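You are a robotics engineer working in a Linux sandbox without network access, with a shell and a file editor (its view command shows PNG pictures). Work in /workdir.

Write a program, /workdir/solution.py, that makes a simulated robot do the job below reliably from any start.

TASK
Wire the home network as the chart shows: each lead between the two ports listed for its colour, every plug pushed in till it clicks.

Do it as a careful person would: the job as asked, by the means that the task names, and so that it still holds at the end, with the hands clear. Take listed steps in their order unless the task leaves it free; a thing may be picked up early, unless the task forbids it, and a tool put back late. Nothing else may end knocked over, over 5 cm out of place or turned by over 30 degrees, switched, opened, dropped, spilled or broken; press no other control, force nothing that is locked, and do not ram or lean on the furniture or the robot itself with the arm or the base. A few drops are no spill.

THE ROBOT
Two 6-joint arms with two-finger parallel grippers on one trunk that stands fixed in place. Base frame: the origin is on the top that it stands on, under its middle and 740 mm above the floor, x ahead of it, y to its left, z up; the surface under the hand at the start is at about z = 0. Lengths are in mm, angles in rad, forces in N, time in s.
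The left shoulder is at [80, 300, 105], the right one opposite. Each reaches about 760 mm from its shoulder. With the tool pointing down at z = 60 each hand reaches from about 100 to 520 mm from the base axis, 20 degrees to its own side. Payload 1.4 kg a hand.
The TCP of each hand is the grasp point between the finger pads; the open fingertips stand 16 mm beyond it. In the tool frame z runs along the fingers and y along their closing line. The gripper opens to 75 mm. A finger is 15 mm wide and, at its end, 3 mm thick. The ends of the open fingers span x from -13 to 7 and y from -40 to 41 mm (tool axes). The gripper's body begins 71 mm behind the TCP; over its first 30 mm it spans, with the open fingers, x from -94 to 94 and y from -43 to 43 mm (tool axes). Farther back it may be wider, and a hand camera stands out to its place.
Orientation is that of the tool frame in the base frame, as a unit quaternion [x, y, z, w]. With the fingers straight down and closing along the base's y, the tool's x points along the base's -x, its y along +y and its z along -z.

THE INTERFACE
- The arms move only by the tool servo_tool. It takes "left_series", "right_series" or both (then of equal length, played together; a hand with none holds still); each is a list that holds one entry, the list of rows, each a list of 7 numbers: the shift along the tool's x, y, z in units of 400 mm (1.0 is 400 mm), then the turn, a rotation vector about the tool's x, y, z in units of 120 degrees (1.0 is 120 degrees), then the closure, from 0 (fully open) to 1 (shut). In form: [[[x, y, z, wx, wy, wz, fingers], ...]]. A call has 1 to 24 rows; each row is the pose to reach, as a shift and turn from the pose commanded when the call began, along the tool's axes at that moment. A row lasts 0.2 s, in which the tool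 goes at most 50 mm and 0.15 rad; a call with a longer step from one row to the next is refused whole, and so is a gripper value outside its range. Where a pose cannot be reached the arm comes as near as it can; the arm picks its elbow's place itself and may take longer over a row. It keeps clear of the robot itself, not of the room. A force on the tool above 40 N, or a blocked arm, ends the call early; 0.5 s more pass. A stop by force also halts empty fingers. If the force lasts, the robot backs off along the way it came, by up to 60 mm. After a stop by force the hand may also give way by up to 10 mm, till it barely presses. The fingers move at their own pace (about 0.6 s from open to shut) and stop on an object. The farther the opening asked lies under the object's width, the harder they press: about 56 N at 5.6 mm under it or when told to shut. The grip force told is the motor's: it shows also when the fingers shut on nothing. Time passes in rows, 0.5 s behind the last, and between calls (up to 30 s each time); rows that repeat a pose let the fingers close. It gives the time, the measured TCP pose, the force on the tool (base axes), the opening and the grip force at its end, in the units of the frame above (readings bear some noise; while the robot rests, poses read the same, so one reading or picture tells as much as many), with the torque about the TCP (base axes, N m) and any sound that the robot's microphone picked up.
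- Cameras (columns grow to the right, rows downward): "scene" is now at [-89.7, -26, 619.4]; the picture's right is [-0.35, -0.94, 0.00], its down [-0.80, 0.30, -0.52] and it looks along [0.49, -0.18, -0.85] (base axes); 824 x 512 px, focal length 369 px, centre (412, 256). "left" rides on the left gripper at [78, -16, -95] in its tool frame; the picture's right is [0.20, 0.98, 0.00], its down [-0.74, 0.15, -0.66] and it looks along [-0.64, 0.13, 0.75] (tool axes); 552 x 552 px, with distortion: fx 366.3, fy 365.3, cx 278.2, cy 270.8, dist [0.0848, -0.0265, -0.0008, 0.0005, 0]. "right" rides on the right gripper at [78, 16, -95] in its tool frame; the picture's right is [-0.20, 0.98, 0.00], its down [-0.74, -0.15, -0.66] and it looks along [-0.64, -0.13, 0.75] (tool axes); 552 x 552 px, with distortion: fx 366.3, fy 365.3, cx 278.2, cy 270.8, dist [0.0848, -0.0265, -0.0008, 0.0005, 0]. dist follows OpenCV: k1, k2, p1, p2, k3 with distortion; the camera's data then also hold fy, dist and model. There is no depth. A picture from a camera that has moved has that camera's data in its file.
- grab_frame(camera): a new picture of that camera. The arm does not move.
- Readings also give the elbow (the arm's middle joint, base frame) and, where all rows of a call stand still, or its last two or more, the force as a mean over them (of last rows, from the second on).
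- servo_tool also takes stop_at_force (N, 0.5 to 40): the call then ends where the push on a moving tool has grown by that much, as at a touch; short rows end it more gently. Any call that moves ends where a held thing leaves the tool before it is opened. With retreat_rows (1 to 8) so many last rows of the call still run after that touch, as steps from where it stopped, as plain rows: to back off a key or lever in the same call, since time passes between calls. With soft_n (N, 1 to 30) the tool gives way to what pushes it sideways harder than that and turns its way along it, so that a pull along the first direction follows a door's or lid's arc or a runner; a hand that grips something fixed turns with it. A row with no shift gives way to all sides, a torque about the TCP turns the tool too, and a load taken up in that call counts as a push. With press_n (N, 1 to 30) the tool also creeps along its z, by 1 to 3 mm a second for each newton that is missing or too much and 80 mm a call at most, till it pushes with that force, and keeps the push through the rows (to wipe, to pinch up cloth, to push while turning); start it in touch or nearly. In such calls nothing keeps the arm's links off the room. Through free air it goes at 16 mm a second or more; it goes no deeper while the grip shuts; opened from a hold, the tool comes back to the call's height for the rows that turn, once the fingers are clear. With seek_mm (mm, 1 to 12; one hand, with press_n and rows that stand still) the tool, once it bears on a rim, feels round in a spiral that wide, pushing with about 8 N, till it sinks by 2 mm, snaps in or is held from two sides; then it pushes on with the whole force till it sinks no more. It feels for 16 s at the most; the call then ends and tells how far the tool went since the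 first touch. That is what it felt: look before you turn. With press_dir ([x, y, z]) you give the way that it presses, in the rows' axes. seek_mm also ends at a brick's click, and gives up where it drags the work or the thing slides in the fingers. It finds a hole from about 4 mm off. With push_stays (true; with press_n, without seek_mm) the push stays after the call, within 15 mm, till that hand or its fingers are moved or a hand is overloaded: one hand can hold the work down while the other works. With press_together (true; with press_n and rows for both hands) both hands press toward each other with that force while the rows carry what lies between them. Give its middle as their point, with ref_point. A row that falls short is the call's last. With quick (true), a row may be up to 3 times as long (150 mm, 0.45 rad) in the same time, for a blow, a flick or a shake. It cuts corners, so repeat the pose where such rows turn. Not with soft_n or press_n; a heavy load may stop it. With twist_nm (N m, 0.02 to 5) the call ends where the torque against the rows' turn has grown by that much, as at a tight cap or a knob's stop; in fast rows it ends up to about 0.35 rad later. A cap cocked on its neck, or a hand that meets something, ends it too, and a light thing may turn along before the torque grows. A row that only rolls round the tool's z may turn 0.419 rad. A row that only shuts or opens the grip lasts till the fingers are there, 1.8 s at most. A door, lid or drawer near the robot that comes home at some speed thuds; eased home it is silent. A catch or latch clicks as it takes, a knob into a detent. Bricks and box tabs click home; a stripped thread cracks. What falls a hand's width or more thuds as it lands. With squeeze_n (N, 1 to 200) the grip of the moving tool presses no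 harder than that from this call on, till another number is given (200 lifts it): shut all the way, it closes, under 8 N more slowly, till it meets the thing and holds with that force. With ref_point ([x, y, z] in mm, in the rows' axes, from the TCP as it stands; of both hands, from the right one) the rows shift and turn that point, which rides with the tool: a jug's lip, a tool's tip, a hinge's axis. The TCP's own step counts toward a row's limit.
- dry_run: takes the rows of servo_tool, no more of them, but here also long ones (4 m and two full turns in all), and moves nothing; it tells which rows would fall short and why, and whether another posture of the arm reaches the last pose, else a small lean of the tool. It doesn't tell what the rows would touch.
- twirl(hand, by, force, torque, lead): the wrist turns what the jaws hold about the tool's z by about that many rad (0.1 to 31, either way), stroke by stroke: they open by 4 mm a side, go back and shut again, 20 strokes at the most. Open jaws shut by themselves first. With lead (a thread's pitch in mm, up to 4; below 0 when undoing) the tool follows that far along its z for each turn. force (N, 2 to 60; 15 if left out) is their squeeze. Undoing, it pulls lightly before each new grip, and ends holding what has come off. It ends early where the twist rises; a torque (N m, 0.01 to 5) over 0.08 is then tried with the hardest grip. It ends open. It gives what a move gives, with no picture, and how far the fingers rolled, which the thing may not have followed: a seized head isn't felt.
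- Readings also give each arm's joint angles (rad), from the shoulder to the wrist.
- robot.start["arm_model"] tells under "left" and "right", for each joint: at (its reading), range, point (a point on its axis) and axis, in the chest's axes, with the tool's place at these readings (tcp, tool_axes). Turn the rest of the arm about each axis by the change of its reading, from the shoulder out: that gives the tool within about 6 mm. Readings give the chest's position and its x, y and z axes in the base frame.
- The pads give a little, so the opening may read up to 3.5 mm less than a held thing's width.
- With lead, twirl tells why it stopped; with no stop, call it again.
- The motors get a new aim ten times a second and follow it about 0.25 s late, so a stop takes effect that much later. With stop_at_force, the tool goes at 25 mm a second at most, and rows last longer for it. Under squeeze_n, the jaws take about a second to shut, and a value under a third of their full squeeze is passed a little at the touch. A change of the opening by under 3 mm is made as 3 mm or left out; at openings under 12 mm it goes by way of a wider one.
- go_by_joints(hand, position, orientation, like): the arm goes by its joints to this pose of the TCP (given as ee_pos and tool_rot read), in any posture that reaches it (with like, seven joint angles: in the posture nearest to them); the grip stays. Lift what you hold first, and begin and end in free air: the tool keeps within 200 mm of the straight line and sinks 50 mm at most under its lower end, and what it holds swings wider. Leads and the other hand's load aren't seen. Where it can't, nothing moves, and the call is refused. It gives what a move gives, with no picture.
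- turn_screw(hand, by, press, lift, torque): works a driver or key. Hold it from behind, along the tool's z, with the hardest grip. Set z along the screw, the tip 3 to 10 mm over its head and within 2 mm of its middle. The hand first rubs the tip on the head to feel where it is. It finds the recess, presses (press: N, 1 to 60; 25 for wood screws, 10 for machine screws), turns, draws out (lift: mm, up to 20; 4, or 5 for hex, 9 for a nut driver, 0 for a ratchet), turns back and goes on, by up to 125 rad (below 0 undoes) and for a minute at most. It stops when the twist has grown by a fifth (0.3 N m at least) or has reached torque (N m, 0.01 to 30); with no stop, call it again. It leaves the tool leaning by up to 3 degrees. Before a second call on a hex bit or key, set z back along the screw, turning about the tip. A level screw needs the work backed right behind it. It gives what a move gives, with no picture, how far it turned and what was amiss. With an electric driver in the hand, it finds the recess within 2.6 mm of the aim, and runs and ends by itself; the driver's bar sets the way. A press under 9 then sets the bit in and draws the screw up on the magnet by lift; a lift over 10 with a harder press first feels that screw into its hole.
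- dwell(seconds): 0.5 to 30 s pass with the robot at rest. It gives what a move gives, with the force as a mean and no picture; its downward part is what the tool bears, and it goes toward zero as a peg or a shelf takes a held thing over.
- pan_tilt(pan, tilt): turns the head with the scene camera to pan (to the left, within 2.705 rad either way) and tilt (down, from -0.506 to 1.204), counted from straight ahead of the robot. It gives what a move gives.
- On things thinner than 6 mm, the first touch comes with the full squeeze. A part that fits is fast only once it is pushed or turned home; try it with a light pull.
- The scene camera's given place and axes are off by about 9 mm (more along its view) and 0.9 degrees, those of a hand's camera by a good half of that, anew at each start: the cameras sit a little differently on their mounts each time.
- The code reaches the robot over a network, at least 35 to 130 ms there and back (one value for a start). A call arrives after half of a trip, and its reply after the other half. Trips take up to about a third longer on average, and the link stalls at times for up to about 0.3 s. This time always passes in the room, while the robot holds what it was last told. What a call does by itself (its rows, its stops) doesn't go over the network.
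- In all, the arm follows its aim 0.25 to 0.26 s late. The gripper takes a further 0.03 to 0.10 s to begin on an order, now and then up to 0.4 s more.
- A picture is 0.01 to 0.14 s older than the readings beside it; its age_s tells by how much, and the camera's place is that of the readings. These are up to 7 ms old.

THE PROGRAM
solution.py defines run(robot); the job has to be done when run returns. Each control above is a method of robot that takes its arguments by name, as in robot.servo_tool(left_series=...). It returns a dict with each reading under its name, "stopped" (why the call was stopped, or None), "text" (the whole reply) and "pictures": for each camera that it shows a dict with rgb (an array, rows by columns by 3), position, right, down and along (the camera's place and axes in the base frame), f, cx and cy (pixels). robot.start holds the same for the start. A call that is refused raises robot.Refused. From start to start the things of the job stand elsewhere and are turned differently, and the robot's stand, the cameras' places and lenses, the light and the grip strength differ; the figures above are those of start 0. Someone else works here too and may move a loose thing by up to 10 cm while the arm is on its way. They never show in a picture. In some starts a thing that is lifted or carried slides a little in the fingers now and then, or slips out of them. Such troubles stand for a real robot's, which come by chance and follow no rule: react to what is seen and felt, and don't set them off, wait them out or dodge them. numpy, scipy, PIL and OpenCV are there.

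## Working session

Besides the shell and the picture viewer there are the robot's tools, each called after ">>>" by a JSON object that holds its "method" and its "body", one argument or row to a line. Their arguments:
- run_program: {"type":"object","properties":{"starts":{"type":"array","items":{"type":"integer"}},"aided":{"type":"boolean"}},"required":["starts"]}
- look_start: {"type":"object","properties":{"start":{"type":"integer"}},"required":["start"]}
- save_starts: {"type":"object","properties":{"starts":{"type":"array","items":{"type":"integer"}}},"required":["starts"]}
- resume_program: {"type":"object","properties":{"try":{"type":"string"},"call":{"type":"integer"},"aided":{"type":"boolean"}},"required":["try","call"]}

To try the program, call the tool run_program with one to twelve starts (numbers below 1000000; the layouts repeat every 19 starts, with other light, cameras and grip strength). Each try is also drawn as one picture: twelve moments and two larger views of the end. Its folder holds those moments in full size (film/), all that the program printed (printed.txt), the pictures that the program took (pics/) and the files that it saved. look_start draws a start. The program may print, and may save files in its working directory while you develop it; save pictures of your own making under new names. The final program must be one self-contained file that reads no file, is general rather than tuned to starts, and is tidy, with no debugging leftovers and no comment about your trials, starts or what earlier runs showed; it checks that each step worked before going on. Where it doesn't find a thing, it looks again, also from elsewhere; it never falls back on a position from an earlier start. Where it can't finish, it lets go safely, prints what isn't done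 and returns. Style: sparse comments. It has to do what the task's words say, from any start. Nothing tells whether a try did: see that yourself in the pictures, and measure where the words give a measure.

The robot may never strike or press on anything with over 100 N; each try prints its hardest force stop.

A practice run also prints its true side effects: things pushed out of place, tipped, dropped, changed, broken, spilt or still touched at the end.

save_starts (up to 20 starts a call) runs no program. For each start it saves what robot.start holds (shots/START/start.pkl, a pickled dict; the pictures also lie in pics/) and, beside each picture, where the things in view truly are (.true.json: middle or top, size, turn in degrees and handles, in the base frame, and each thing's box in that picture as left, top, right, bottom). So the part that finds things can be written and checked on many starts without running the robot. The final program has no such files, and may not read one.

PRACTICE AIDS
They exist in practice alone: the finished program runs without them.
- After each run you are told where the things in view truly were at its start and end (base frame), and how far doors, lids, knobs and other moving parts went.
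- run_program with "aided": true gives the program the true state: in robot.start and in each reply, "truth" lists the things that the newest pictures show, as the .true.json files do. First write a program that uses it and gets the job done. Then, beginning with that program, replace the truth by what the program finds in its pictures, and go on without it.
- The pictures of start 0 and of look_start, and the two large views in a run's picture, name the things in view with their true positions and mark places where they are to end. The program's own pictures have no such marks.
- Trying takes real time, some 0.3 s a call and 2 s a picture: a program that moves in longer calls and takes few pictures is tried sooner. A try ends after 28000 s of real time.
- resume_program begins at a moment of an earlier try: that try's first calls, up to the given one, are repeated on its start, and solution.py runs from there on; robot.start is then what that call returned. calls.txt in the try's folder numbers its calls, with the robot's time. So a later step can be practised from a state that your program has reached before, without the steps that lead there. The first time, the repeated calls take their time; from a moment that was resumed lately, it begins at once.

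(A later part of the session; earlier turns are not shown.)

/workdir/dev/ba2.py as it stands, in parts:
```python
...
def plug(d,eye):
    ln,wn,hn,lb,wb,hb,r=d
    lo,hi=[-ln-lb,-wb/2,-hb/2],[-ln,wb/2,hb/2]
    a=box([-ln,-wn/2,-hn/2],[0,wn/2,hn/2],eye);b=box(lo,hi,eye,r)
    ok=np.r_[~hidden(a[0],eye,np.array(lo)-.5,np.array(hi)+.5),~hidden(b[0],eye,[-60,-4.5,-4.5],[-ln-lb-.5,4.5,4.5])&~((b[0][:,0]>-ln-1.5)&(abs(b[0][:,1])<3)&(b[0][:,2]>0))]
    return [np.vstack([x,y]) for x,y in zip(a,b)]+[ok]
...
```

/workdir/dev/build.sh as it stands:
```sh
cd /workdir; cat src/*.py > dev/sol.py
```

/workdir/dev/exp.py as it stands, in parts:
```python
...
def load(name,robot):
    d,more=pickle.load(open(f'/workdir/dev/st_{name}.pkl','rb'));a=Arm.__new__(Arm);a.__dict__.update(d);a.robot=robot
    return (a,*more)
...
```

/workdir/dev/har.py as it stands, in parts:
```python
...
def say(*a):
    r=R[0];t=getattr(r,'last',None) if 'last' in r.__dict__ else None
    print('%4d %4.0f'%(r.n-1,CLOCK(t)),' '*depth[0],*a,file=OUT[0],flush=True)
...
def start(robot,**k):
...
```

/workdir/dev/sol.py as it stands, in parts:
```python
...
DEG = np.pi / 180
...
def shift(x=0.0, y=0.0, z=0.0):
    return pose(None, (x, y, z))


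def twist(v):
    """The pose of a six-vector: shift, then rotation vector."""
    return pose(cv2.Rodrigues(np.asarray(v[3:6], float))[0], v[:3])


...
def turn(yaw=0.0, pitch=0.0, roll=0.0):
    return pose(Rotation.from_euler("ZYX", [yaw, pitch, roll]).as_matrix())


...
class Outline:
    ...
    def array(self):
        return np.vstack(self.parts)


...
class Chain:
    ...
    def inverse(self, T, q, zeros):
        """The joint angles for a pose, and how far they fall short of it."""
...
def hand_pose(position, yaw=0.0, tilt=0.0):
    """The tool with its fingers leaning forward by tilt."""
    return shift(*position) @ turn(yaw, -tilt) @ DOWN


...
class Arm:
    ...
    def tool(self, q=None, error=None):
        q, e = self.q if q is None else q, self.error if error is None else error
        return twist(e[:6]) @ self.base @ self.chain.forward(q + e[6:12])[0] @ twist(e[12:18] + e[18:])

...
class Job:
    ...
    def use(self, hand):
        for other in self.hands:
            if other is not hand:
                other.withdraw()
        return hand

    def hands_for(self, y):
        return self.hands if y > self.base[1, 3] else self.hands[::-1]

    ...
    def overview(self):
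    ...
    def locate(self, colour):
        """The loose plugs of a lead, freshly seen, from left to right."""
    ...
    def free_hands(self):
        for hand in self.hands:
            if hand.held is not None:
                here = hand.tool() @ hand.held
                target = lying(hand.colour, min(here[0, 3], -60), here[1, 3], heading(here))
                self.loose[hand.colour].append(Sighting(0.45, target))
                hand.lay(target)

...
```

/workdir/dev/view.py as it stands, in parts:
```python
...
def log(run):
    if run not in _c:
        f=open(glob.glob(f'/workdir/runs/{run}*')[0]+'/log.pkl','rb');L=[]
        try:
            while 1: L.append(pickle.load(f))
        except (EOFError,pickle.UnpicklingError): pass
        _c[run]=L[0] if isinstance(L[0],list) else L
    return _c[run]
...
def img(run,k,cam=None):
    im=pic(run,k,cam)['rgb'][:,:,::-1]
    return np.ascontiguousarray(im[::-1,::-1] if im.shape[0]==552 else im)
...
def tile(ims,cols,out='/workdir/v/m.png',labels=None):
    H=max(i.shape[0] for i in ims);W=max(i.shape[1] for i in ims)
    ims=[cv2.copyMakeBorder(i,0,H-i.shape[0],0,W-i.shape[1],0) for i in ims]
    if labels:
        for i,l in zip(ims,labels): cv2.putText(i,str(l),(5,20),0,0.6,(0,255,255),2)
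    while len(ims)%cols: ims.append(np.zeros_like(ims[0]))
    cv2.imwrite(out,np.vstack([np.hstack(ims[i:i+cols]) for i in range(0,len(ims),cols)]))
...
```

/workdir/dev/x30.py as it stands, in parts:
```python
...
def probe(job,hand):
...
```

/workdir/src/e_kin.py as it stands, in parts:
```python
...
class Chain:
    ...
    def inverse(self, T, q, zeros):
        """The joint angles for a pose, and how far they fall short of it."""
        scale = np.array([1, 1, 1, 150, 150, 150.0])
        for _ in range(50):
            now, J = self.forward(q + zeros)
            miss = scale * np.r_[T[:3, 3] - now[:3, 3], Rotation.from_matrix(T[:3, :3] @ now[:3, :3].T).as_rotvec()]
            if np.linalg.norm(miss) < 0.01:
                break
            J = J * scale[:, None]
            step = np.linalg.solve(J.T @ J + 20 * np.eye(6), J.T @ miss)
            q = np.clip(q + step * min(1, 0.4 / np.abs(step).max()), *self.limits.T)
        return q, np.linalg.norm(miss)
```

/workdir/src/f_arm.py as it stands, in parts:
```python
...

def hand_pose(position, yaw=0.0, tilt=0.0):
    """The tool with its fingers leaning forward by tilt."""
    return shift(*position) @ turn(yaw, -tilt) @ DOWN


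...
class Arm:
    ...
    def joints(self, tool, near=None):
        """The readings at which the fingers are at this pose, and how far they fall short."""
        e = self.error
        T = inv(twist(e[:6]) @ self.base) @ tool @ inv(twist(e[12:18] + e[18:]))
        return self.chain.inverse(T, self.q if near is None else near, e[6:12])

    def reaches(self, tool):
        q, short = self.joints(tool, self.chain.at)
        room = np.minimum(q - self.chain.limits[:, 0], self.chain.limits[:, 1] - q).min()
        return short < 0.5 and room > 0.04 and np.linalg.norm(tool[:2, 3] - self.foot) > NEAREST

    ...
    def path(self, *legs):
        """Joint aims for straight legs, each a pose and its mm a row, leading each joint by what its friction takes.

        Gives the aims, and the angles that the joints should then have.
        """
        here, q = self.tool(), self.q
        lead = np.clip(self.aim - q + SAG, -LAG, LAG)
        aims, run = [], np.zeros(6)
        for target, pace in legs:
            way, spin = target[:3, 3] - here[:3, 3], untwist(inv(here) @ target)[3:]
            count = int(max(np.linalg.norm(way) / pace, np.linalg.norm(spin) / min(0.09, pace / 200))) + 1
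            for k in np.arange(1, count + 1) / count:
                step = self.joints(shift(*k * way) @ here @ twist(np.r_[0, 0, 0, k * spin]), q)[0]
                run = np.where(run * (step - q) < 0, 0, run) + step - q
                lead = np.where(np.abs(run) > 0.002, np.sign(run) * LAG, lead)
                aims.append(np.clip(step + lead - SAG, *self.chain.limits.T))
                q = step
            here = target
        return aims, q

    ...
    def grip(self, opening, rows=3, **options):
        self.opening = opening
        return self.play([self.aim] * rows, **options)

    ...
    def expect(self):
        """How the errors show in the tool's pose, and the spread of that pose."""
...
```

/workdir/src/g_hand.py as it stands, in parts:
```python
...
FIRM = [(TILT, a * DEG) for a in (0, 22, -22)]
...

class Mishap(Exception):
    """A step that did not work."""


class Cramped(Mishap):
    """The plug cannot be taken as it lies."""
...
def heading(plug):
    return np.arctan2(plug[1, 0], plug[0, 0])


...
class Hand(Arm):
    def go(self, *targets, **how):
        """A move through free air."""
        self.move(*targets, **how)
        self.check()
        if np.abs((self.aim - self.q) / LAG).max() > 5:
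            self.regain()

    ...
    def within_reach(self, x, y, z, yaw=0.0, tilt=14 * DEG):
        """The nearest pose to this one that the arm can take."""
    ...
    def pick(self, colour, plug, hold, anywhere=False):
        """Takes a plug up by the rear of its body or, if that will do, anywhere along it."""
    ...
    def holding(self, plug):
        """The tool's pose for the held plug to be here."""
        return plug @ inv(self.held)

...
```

```bash
cd /workdir/dev && python3 - <<'EOF'
from view import *
ims=[];lab=[]
for run,ks in(('030_start3',(217,222,225,229,230,232,233,235,236,246,255,280)),('030_start22',(263,268,271,275,276,278,279,288))):
    L=log(run)
    for k in ks:
        while L[k][0]!='grab_frame':k-=1
        im=img(run,k)
        im=cv2.resize(im[60:420,130:490],(320,320)) if im.shape[0]!=552 else cv2.resize(im,(320,320),interpolation=cv2.INTER_AREA)
        ims.append(im);lab.append(k)
tile(ims,5,labels=lab)
L=log('030_start22')
for k in(219,223,280): print(L[k][2]['text'][:900],'\n')
EOF
```

```text
clock: 53.2
left_ee_pos: [495.3, 116.4, 84.3]
left_tool_rot: [-0.1, 0.98, 0.104, 0.14]
left_ft_force: [5.9, -3.8, 4.4]
left_ft_torque: [-0.01, -0.05, 0.01]
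left_width: 13.2
left_gripper_force: 50.7
left_joint angles: [0.459, 0.923, 0.0, 0.637, 1.449, 1.897, 0.641]
left_elbow: [266.9, 198.0, 264.1]
right_ee_pos: [281.4, -361.3, 150.9]
right_tool_rot: [-0.015, 0.995, -0.007, 0.1]
right_ft_force: [-0.6, -0.1, -0.4]
right_ft_torque: [0.0, 0.01, -0.04]
right_width: 74.9
right_gripper_force: 0.1
right_joint angles: [-0.246, -0.178, 0.0, 1.868, 1.253, 1.534, -0.272]
right_elbow: [34.0, -294.1, 365.0]
left joints allow a turn about the tool's z of: [2.793, -1.396]
chest position: [0.1, 0.0, 105.2]
chest axes: [[1.0, -0.0001, 0.0001], [0.0001, 1.0, 0.0], [-0.0001, 0.0, 1.0]]
head pan, tilt: [0.0, 0.951]
stops so far: 1, the hardest at 56 N
stopped in row 2 (left hand): the force on the tool passe 

clock: 64.5
left_ee_pos: [426.2, 128.2, 24.1]
left_tool_rot: [-0.089, 0.993, -0.019, 0.073]
left_ft_force: [-0.8, 0.9, 0.7]
left_mean force: [-0.28, 2.0, 12.54]
left_ft_torque: [-0.02, 0.05, -0.02]
left_width: 23.1
left_gripper_force: 0.0
left_joint angles: [0.394, 0.562, 0.0, 1.492, 0.941, 1.606, 0.571]
left_elbow: [207.9, 238.0, 329.2]
right_ee_pos: [281.4, -361.2, 150.9]
right_tool_rot: [-0.015, 0.995, -0.007, 0.1]
right_ft_force: [-0.3, 0.3, 0.4]
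right_mean force: [0.48, 0.03, -0.23]
right_ft_torque: [0.01, 0.0, 0.01]
right_width: 74.9
right_gripper_force: 0.0
right_joint angles: [-0.246, -0.178, 0.0, 1.868, 1.253, 1.534, -0.272]
right_elbow: [34.0, -293.1, 365.0]
left joints allow a turn about the tool's z of: [2.793, -1.396]
chest position: [0.1, 0.0, 105.2]
chest axes: [[1.0, 0.0, 0.0], [0.0, 1.0, 0.0], [0.0, 0.0, 1.0]]
head pan, tilt: [0.0, 0.951]
stops so far: 2, the hardest at  

clock: 97.1
left_ee_pos: [564.5, 190.5, 65.8]
left_tool_rot: [0.228, 0.724, -0.6, 0.253]
left_ft_force: [-2.7, -0.8, -1.9]
left_mean force: [-28.55, -6.5, 0.81]
left_ft_torque: [0.0, -2.03, 2.24]
left_width: 12.9
left_gripper_force: 51.0
left_joint angles: [-0.101, 1.412, 0.0, 0.215, 1.56, 0.154, -0.75]
left_elbow: [339.3, 328.2, 147.0]
right_ee_pos: [281.6, -361.1, 150.9]
right_tool_rot: [-0.015, 0.995, -0.007, 0.101]
right_ft_force: [0.7, 0.2, 1.2]
right_mean force: [0.39, 0.37, 0.22]
right_ft_torque: [0.02, -0.01, -0.03]
right_width: 74.9
right_gripper_force: 0.0
right_joint angles: [-0.246, -0.178, 0.0, 1.868, 1.253, 1.532, -0.272]
right_elbow: [33.9, -294.1, 365.1]
left joints allow a turn about the tool's z of: [1.222, 0.0]
chest position: [0.2, 0.0, 105.2]
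chest axes: [[1.0, -0.0002, 0.0001], [0.0002, 1.0, 0.0], [-0.0001, 0.0, 1.0]]
head pan, tilt: [0.0, 0.951]
stops so far: 3, th 
```

View /workdir/v/m.png

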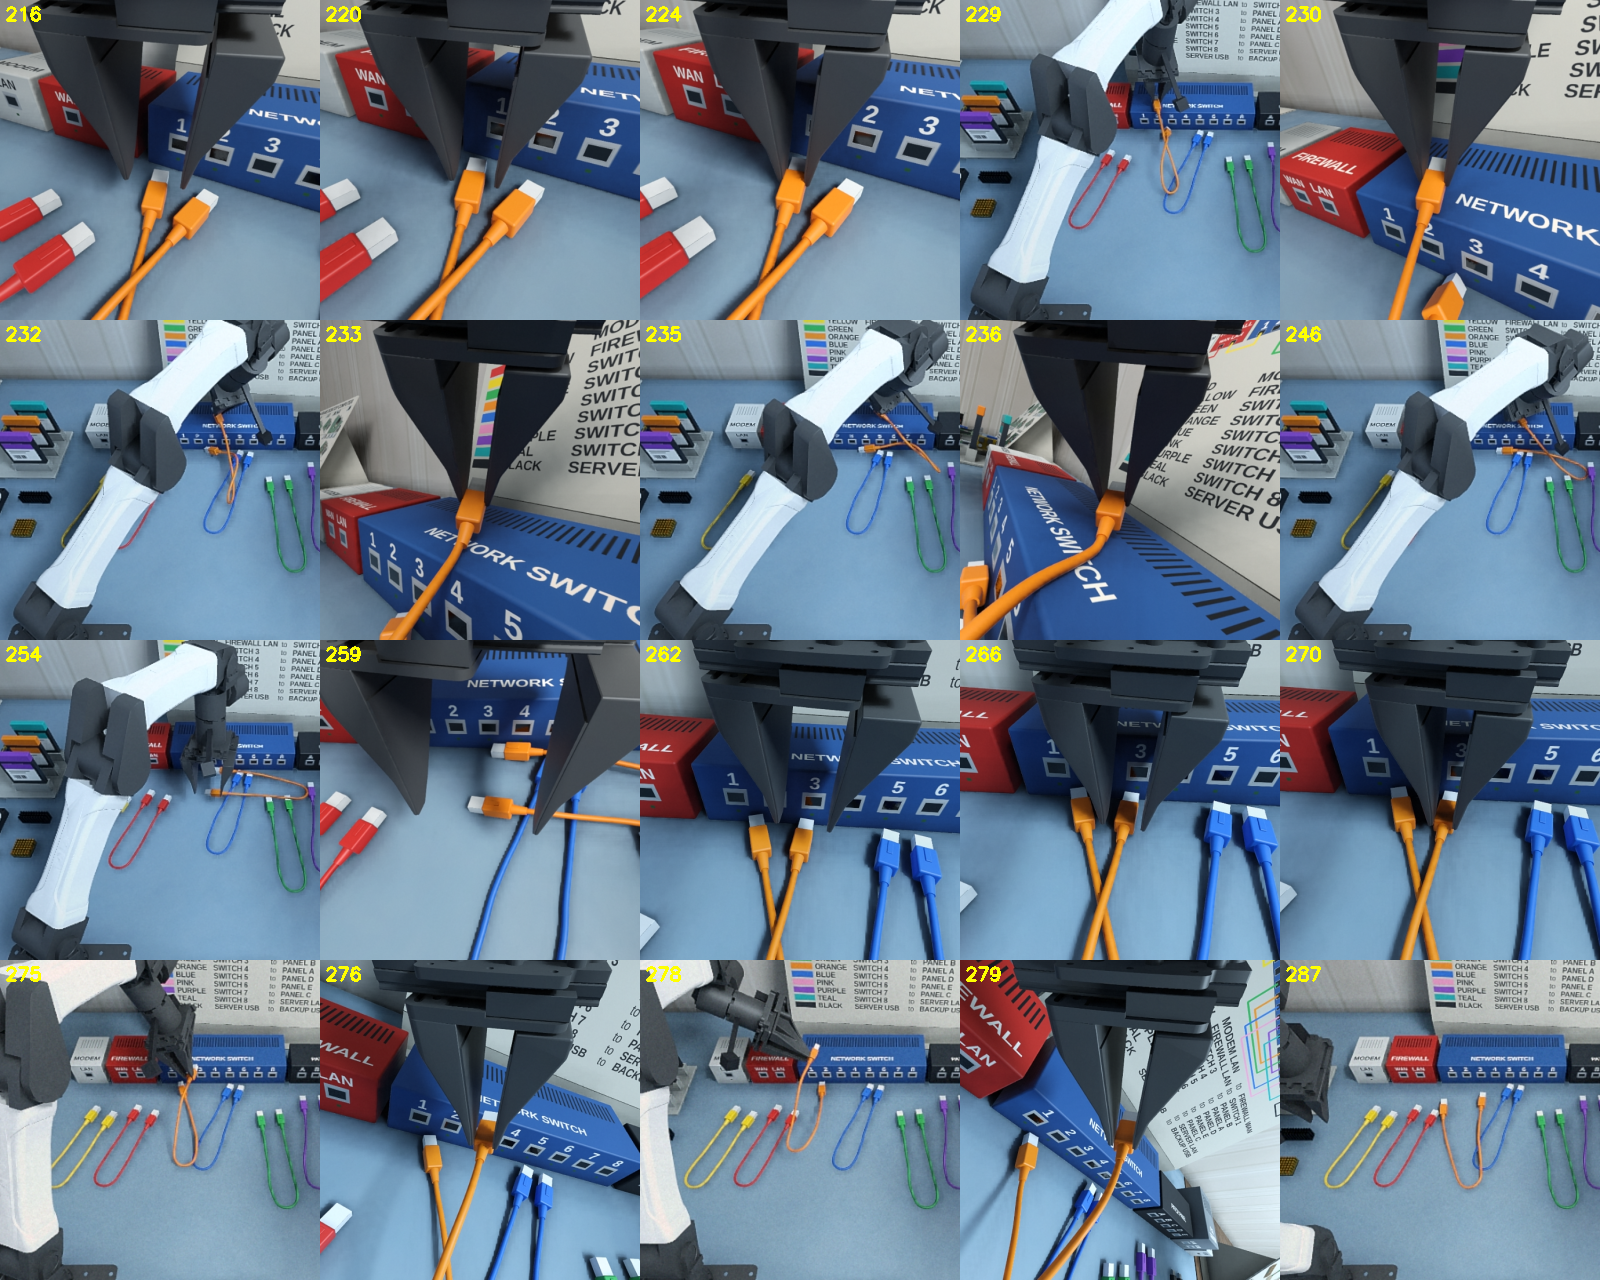

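```bash
cd /workdir/dev && cat > an31.py <<'EOF'
from sol import *
import pickle
s=pickle.load(open('../shots/3/start.pkl','rb'))
ch=Chain(s['arm_model']['left'],np.array(s['chest position']));print(ch.limits/DEG,ch.points.round(0),ch.axes.round(2),ch.tool.round(1),ch.at)
def ok(T,q):
    q,short=ch.inverse(T,q,np.zeros(6));room=np.minimum(q-ch.limits[:,0],ch.limits[:,1]-q).min()
    return short<0.5 and room>0.04,q
foot=ch.points[0]
for tilt in(8,30):
  for z in(35,110):
    print('tilt',tilt,'z',z,'(rows r; cols rel heading) min/max roll')
    for r in(220,280,340,400,460,520):
        line=''
        for rel in(-90,-60,-30,0,30,60,90):
            res=[]
            for sg in(-1,1):
                q=ch.at;best=None
                for roll in range(0,121,10):
                    T=shift(foot[0]+r,foot[1],z)@turn(rel*DEG,0,sg*roll*DEG)@hand_pose((0,0,0),0,tilt*DEG)
                    o,q=ok(T,q)
                    if not o: break
                    best=sg*roll
                res.append(best)
            line+='%12s'%('%s/%s'%tuple(res))
        print(r,line)
EOF
python3 an31.py
```

```text
[[-148.0001551   173.00002258]
 [ -88.0000148   118.00008495]
 [   2.00019566  175.00021824]
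 [ -88.0000148    88.0000148 ]
 [   2.00019566  178.00022526]
 [-118.00008495  118.00008495]] [[ 60. 300.  64.]
 [ 80. 300. 105.]
 [193. 298. 344.]
 [445. 296. 354.]
 [484. 295. 279.]
 [444. 295. 244.]] [[ 0.    0.   -1.  ]
 [ 0.01  1.    0.  ]
 [ 0.01  1.    0.  ]
 [ 0.01  1.    0.  ]
 [ 1.   -0.01 -0.01]
 [ 0.01  0.01  1.  ]] [[ -1.   -0.   -0.  397.6]
 [ -0.    1.   -0.  293.6]
 [  0.   -0.   -1.  113.9]
 [  0.    0.    0.    1. ]] [0.01117 0.44262 1.32977 1.38405 1.5591  0.01606]
tilt 8 z 35 (rows r; cols rel heading) min/max roll
220       -30/40      -40/60      -50/80      -70/70      -80/50      -60/40      -40/30
280       -20/50      -30/70      -40/80      -70/70      -80/40      -70/30      -50/20
340       -20/60      -20/70      -40/80      -70/70      -80/40      -70/20      -60/20
400       -10/70      -10/80      -20/80      -60/60      -80/20      -80/10      -70/10
460         0/80        0/80      -10/90      -50/50      -90/10       -80/0       -80/0
520    None/None   None/None   None/None   None/None   None/None   None/None   None/None
tilt 8 z 110 (rows r; cols rel heading) min/max roll
220       -10/60      -20/70      -30/80      -50/50      -80/30      -70/20      -60/10
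280       -10/60      -10/80      -30/80      -60/60      -80/30      -80/10      -60/10
340         0/70      -10/80      -20/90      -60/60      -90/20      -80/10       -70/0
400         0/80        0/90      -10/90      -50/50      -90/10       -90/0       -80/0
460    None/None   None/None   None/None   None/None   None/None   None/None   None/None
520    None/None   None/None   None/None   None/None   None/None   None/None   None/None
tilt 30 z 35 (rows r; cols rel heading) min/max roll
220       -30/50      -40/40      -60/70      -80/80      -70/60      -40/40      -50/30
280       -20/50      -40/50      -60/80      -80/80      -80/60      -50/40      -50/20
340       -10/70      -30/70      -60/80      -80/80      -80/60      -70/30      -70/10
400       -10/70      -20/70      -50/80      -90/90      -80/50      -70/20      -70/10
460         0/80      -10/80      -40/80      -90/90      -80/40      -80/10       -80/0
520    None/None        0/80      -20/90      -90/90      -90/20       -80/0   None/None
tilt 30 z 110 (rows r; cols rel heading) min/max roll
220         0/50      -20/60      -40/80      -70/70      -80/40      -60/20       -50/0
280         0/70      -20/60      -50/80      -80/80      -80/50      -60/20       -70/0
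340         0/80      -20/80      -50/80      -80/80      -80/50      -80/20       -80/0
400         0/80      -10/80      -40/90      -90/90      -90/40      -80/10       -80/0
460    None/None        0/90      -30/90      -90/90      -90/30       -90/0   None/None
520    None/None   None/None     -10/100      -90/90     -100/10   None/None   None/None
```

```bash
cd /workdir && python3 - <<'EOF'
import re
p='src/e_kin.py';s=open(p).read()
s=s.replace('''        scale = np.array([1, 1, 1, 150, 150, 150.0])
        for _ in range(50):''','''        scale = np.array([1, 1, 1, 60, 60, 60.0])
        for _ in range(50):''')
s=s.replace('''            J = J * scale[:, None]
            step = np.linalg.solve(J.T @ J + 20 * np.eye(6), J.T @ miss)
''','''            J = J * scale[:, None]
            step = np.linalg.solve(J.T @ J + 20 * np.eye(6), J.T @ miss)
            J = J * (q != np.where(step < 0, *self.limits.T))
            step = np.linalg.solve(J.T @ J + 20 * np.eye(6), J.T @ miss)
            if np.abs(step).max() < 1e-5:
                break
''')
open(p,'w').write(s)
p='src/f_arm.py';s=open(p).read()
s=s.replace('''def hand_pose(''','''class Mishap(Exception):
    """A step that did not work."""


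def hand_pose(''')
s=s.replace('''                step = self.joints(shift(*k * way) @ here @ twist(np.r_[0, 0, 0, k * spin]), q)[0]
''','''                step, short = self.joints(shift(*k * way) @ here @ twist(np.r_[0, 0, 0, k * spin]), q)
                if short > 15:
                    raise Mishap("out of reach")
''')
open(p,'w').write(s)
p='src/g_hand.py';s=open(p).read()
s=s.replace('''class Mishap(Exception):
    """A step that did not work."""


''','')
open(p,'w').write(s)
EOF
sh dev/build.sh; cat > dev/x31.py <<'EOF'
import os,har
from har import *
from x30 import probe
def scene(job,tag,colour):
    r=job.robot.grab_frame(camera='scene');say('SCENE',tag,[(t.get('centre'),t.get('yaw'),t.get('foot_top_z')) for t in r.get('truth',[]) if t.get('name')==colour+' plug'])
def page(job,colour,s,way):
    plugs=job.locate(colour);plug=plugs[0 if s<0 else -1]
    hand=job.use(job.hands_for(plug[1,3]+60)[0]);hand.pick(colour,plug,FIRM[0],anywhere=True)
    x,y=min(plug[0,3],-60),plug[1,3]
    radial=np.arctan2(y-hand.foot[1],x-20-hand.foot[0])
    for h in np.linspace(heading(plug),radial,6):
        flat=shift(x,y)@turn(h)
        poses=[flat@shift(0,s*dy,z)@turn(0,0,-s*roll*DEG) for dy,z,roll in way]
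        if all(hand.reaches(hand.holding(p)) for p in poses): break
    else: raise Mishap('no flip pose')
    say('heading',h/DEG)
    for p in poses:
        hand.go(hand.holding(p),pace=18);scene(job,short(p),colour)
    hand.held=None;hand.grip(40,4);scene(job,'open',colour)
    hand.go(hand.tool()@shift(0,0,-30),shift(0,0,25)@hand.tool()@shift(0,0,-30),pace=15)
    hand.go(hand.within_reach(x-40,y+s*20,110))
    job.expect(colour,flat@shift(0,s*40,6),flat@shift(0,0,6))
WAYS={'a':[(0,80,0),(5,115,75),(30,55,78)],'b':[(10,70,10),(45,90,70),(85,55,78)]}
def main(robot):
    robot=start(robot);job=Job(robot);job.overview();n=int(os.getcwd().split('start')[-1])
    if n==3: pickle.dump(probe(job,job.hands[0]),open('probe.pkl','wb'))
    colour='red' if n%19==13 else 'orange'
    way=WAYS['a' if n<19 else 'b'];s=1 if n%19!=13 else -1
    for k in range(4):
        scene(job,'before',colour)
        try: page(job,colour,s,way)
        except Mishap as e: say('MISHAP',e);job.free_hands()
        s=-s
        job.overview()
    scene(job,'end',colour)
    job.locate(colour)
EOF
sed -i 's/x30/x31/g' solution.py
```

```text
(no output)
```

>>> {"method": "run_program", "body": {
  "starts": [3,22,8,13],
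  "aided": true
}}

```text
start 3: the program ran to its end; ended at 215 s after 195 calls; force stops 0; side effects: none; picture: runs/031_start3/film.png
truly, at the start (base frame, mm): red patch lead middle [300.0, 239.0, 3.0]; red plug middle [397.0, 226.0, 6.0], turned -110.0 degrees; red plug middle [384.0, 188.0, 6.0], turned -110.0 degrees; yellow patch lead middle [298.0, 328.0, 3.0]; yellow plug middle [395.0, 312.0, 6.0], turned -111.0 degrees; yellow plug middle [380.0, 275.0, 6.0], turned -111.0 degrees; green patch lead middle [272.0, -71.0, 3.0]; green plug middle [380.0, -38.0, 6.0], turned -83.0 degrees; green plug middle [385.0, -78.0, 6.0], turned -83.0 degrees; orange patch lead middle [337.0, 143.0, 4.0]; orange plug middle [447.0, 154.0, 7.0], turned 102.0 degrees; orange plug middle [443.0, 126.0, 6.0], turned 73.0 degrees; blue patch lead middle [349.0, 57.0, 3.0]; blue plug middle [457.0, 35.0, 6.0], turned -111.0 degrees; blue plug middle [452.0, 10.0, 6.0], turned -107.0 degrees; pink patch lead middle [213.0, -183.0, 3.0]
truly, at the end (base frame, mm): red patch lead middle [300.0, 239.0, 3.0]; red plug middle [397.0, 226.0, 6.0], turned -110.0 degrees; red plug middle [384.0, 190.0, 6.0], turned -108.0 degrees; yellow patch lead middle [298.0, 328.0, 3.0]; yellow plug middle [395.0, 312.0, 6.0], turned -111.0 degrees; yellow plug middle [380.0, 275.0, 6.0], turned -111.0 degrees; green patch lead middle [272.0, -71.0, 3.0]; green plug middle [380.0, -38.0, 6.0], turned -83.0 degrees; green plug middle [385.0, -78.0, 6.0], turned -83.0 degrees; orange patch lead middle [322.0, 229.0, 15.0]; orange plug middle [399.0, 150.0, 10.0], turned 56.0 degrees; orange plug middle [411.0, 163.0, 11.0], turned 39.0 degrees; blue patch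 lead middle [349.0, 57.0, 3.0]; blue plug middle [457.0, 35.0, 6.0], turned -111.0 degrees; blue plug middle [452.0, 10.0, 6.0], turned -107.0 degrees; pink patch lead middle [213.0, -183.0, 3.0]

start 22: the program ran to its end; ended at 212 s after 128 calls; force stops 0; side effects: none; picture: runs/031_start22/film.png
truly, at the start (base frame, mm): red patch lead middle [300.0, 239.0, 3.0]; red plug middle [397.0, 226.0, 6.0], turned -110.0 degrees; red plug middle [384.0, 188.0, 6.0], turned -110.0 degrees; yellow patch lead middle [298.0, 328.0, 3.0]; yellow plug middle [395.0, 312.0, 6.0], turned -111.0 degrees; yellow plug middle [380.0, 275.0, 6.0], turned -111.0 degrees; green patch lead middle [272.0, -71.0, 3.0]; green plug middle [380.0, -38.0, 6.0], turned -83.0 degrees; green plug middle [385.0, -78.0, 6.0], turned -83.0 degrees; orange patch lead middle [337.0, 143.0, 4.0]; orange plug middle [447.0, 154.0, 7.0], turned 102.0 degrees; orange plug middle [443.0, 126.0, 6.0], turned 73.0 degrees; blue patch lead middle [349.0, 57.0, 3.0]; blue plug middle [457.0, 35.0, 6.0], turned -111.0 degrees; blue plug middle [452.0, 10.0, 6.0], turned -107.0 degrees; pink patch lead middle [213.0, -183.0, 3.0]
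truly, at the end (base frame, mm): red patch lead middle [300.0, 239.0, 3.0]; red plug middle [397.0, 226.0, 6.0], turned -110.0 degrees; red plug middle [384.0, 188.0, 6.0], turned -110.0 degrees; yellow patch lead middle [298.0, 328.0, 3.0]; yellow plug middle [395.0, 312.0, 6.0], turned -111.0 degrees; yellow plug middle [380.0, 275.0, 6.0], turned -111.0 degrees; green patch lead middle [272.0, -71.0, 3.0]; green plug middle [380.0, -38.0, 6.0], turned -83.0 degrees; green plug middle [385.0, -78.0, 6.0], turned -83.0 degrees; orange patch lead middle [270.0, 162.0, 4.0]; orange plug middle [352.0, 89.0, 9.0], turned -138.0 degrees; orange plug middle [368.0, 115.0, 7.0], turned -108.0 degrees; blue patch lead middle [349.0, 57.0, 3.0]; blue plug middle [457.0, 35.0, 6.0], turned -112.0 degrees; blue plug middle [452.0, 10.0, 6.0], turned -107.0 degrees; pink patch lead middle [213.0, -183.0, 3.0]

start 8: the program ran to its end; ended at 150 s after 92 calls; force stops 0; side effects: none; picture: runs/031_start8/film.png
truly, at the start (base frame, mm): red patch lead middle [339.0, 275.0, 3.0]; red plug middle [435.0, 295.0, 6.0], turned -90.0 degrees; red plug middle [435.0, 255.0, 6.0], turned -90.0 degrees; yellow patch lead middle [366.0, 334.0, 3.0]; yellow plug middle [456.0, 373.0, 6.0], turned -79.0 degrees; yellow plug middle [464.0, 334.0, 6.0], turned -79.0 degrees; green patch lead middle [274.0, 51.0, 6.0]; green plug middle [378.0, 14.0, 6.0], turned -121.0 degrees; green plug middle [362.0, -23.0, 6.0], turned -121.0 degrees; orange patch lead middle [299.0, 117.0, 15.0]; orange plug middle [386.0, 187.0, 8.0], turned -141.0 degrees; orange plug middle [400.0, 161.0, 7.0], turned -154.0 degrees; blue patch lead middle [352.0, 104.0,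 3.0]; blue plug middle [461.0, 76.0, 6.0], turned -114.0 degrees; blue plug middle [444.0, 40.0, 6.0], turned -114.0 degrees; pink patch lead middle [335.0, -270.0, 5.0]
truly, at the end (base frame, mm): red patch lead middle [339.0, 275.0, 3.0]; red plug middle [435.0, 296.0, 6.0], turned -90.0 degrees; red plug middle [435.0, 257.0, 6.0], turned -88.0 degrees; yellow patch lead middle [366.0, 334.0, 3.0]; yellow plug middle [456.0, 373.0, 6.0], turned -79.0 degrees; yellow plug middle [464.0, 334.0, 6.0], turned -79.0 degrees; green patch lead middle [297.0, 83.0, 6.0]; green plug middle [389.0, 20.0, 6.0], turned -136.0 degrees; green plug middle [359.0, -14.0, 6.0], turned -139.0 degrees; orange patch lead middle [313.0, 197.0, 7.0]; orange plug middle [400.0, 242.0, 6.0], turned -77.0 degrees; orange plug middle [370.0, 297.0, 11.0], turned -34.0 degrees; blue patch lead middle [353.0, 106.0, 3.0]; blue plug middle [462.0, 76.0, 6.0], turned -116.0 degrees; blue plug middle [444.0, 40.0, 6.0], turned -115.0 degrees; pink patch lead middle [335.0, -270.0, 5.0]

start 13: the program ran to its end; ended at 145 s after 90 calls; force stops 0; side effects: none; picture: runs/031_start13/film.png
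truly, at the start (base frame, mm): red patch lead middle [295.0, 224.0, 20.0]; red plug middle [392.0, 219.0, 9.0], turned 177.0 degrees; red plug middle [378.0, 180.0, 7.0], turned -152.0 degrees; yellow patch lead middle [317.0, 263.0, 3.0]; yellow plug middle [397.0, 319.0, 6.0], turned -68.0 degrees; yellow plug middle [413.0, 282.0, 6.0], turned -67.0 degrees; green patch lead middle [228.0, -40.0, 4.0]; green plug middle [341.0, -24.0, 6.0], turned -89.0 degrees; green plug middle [337.0, -53.0, 6.0], turned -86.0 degrees; orange patch lead middle [241.0, 129.0, 3.0]; orange plug middle [352.0, 152.0, 6.0], turned -89.0 degrees; orange plug middle [353.0, 112.0, 6.0], turned -89.0 degrees; blue patch lead middle [290.0, 9.0, 3.0]; blue plug middle [387.0, 56.0, 6.0], turned -64.0 degrees; blue plug middle [405.0, 20.0, 6.0], turned -64.0 degrees; pink patch lead middle [304.0, -180.0, 3.0]
truly, at the end (base frame, mm): red patch lead middle [234.0, 188.0, 4.0]; red plug middle [331.0, 163.0, 6.0], turned -116.0 degrees; red plug middle [310.0, 129.0, 6.0], turned -115.0 degrees; yellow patch lead middle [317.0, 263.0, 3.0]; yellow plug middle [397.0, 319.0, 6.0], turned -68.0 degrees; yellow plug middle [413.0, 282.0, 6.0], turned -67.0 degrees; green patch lead middle [228.0, -40.0, 4.0]; green plug middle [341.0, -24.0, 6.0], turned -89.0 degrees; green plug middle [337.0, -53.0, 6.0], turned -86.0 degrees; orange patch lead middle [241.0, 129.0, 3.0]; orange plug middle [350.0, 136.0, 6.0], turned -100.0 degrees; orange plug middle [353.0, 112.0, 6.0], turned -88.0 degrees; blue patch lead middle [290.0, 9.0, 3.0]; blue plug middle [387.0, 56.0, 6.0], turned -64.0 degrees; blue plug middle [405.0, 20.0, 6.0], turned -64.0 degrees; pink patch lead middle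 [304.0, -180.0, 3.0]
```

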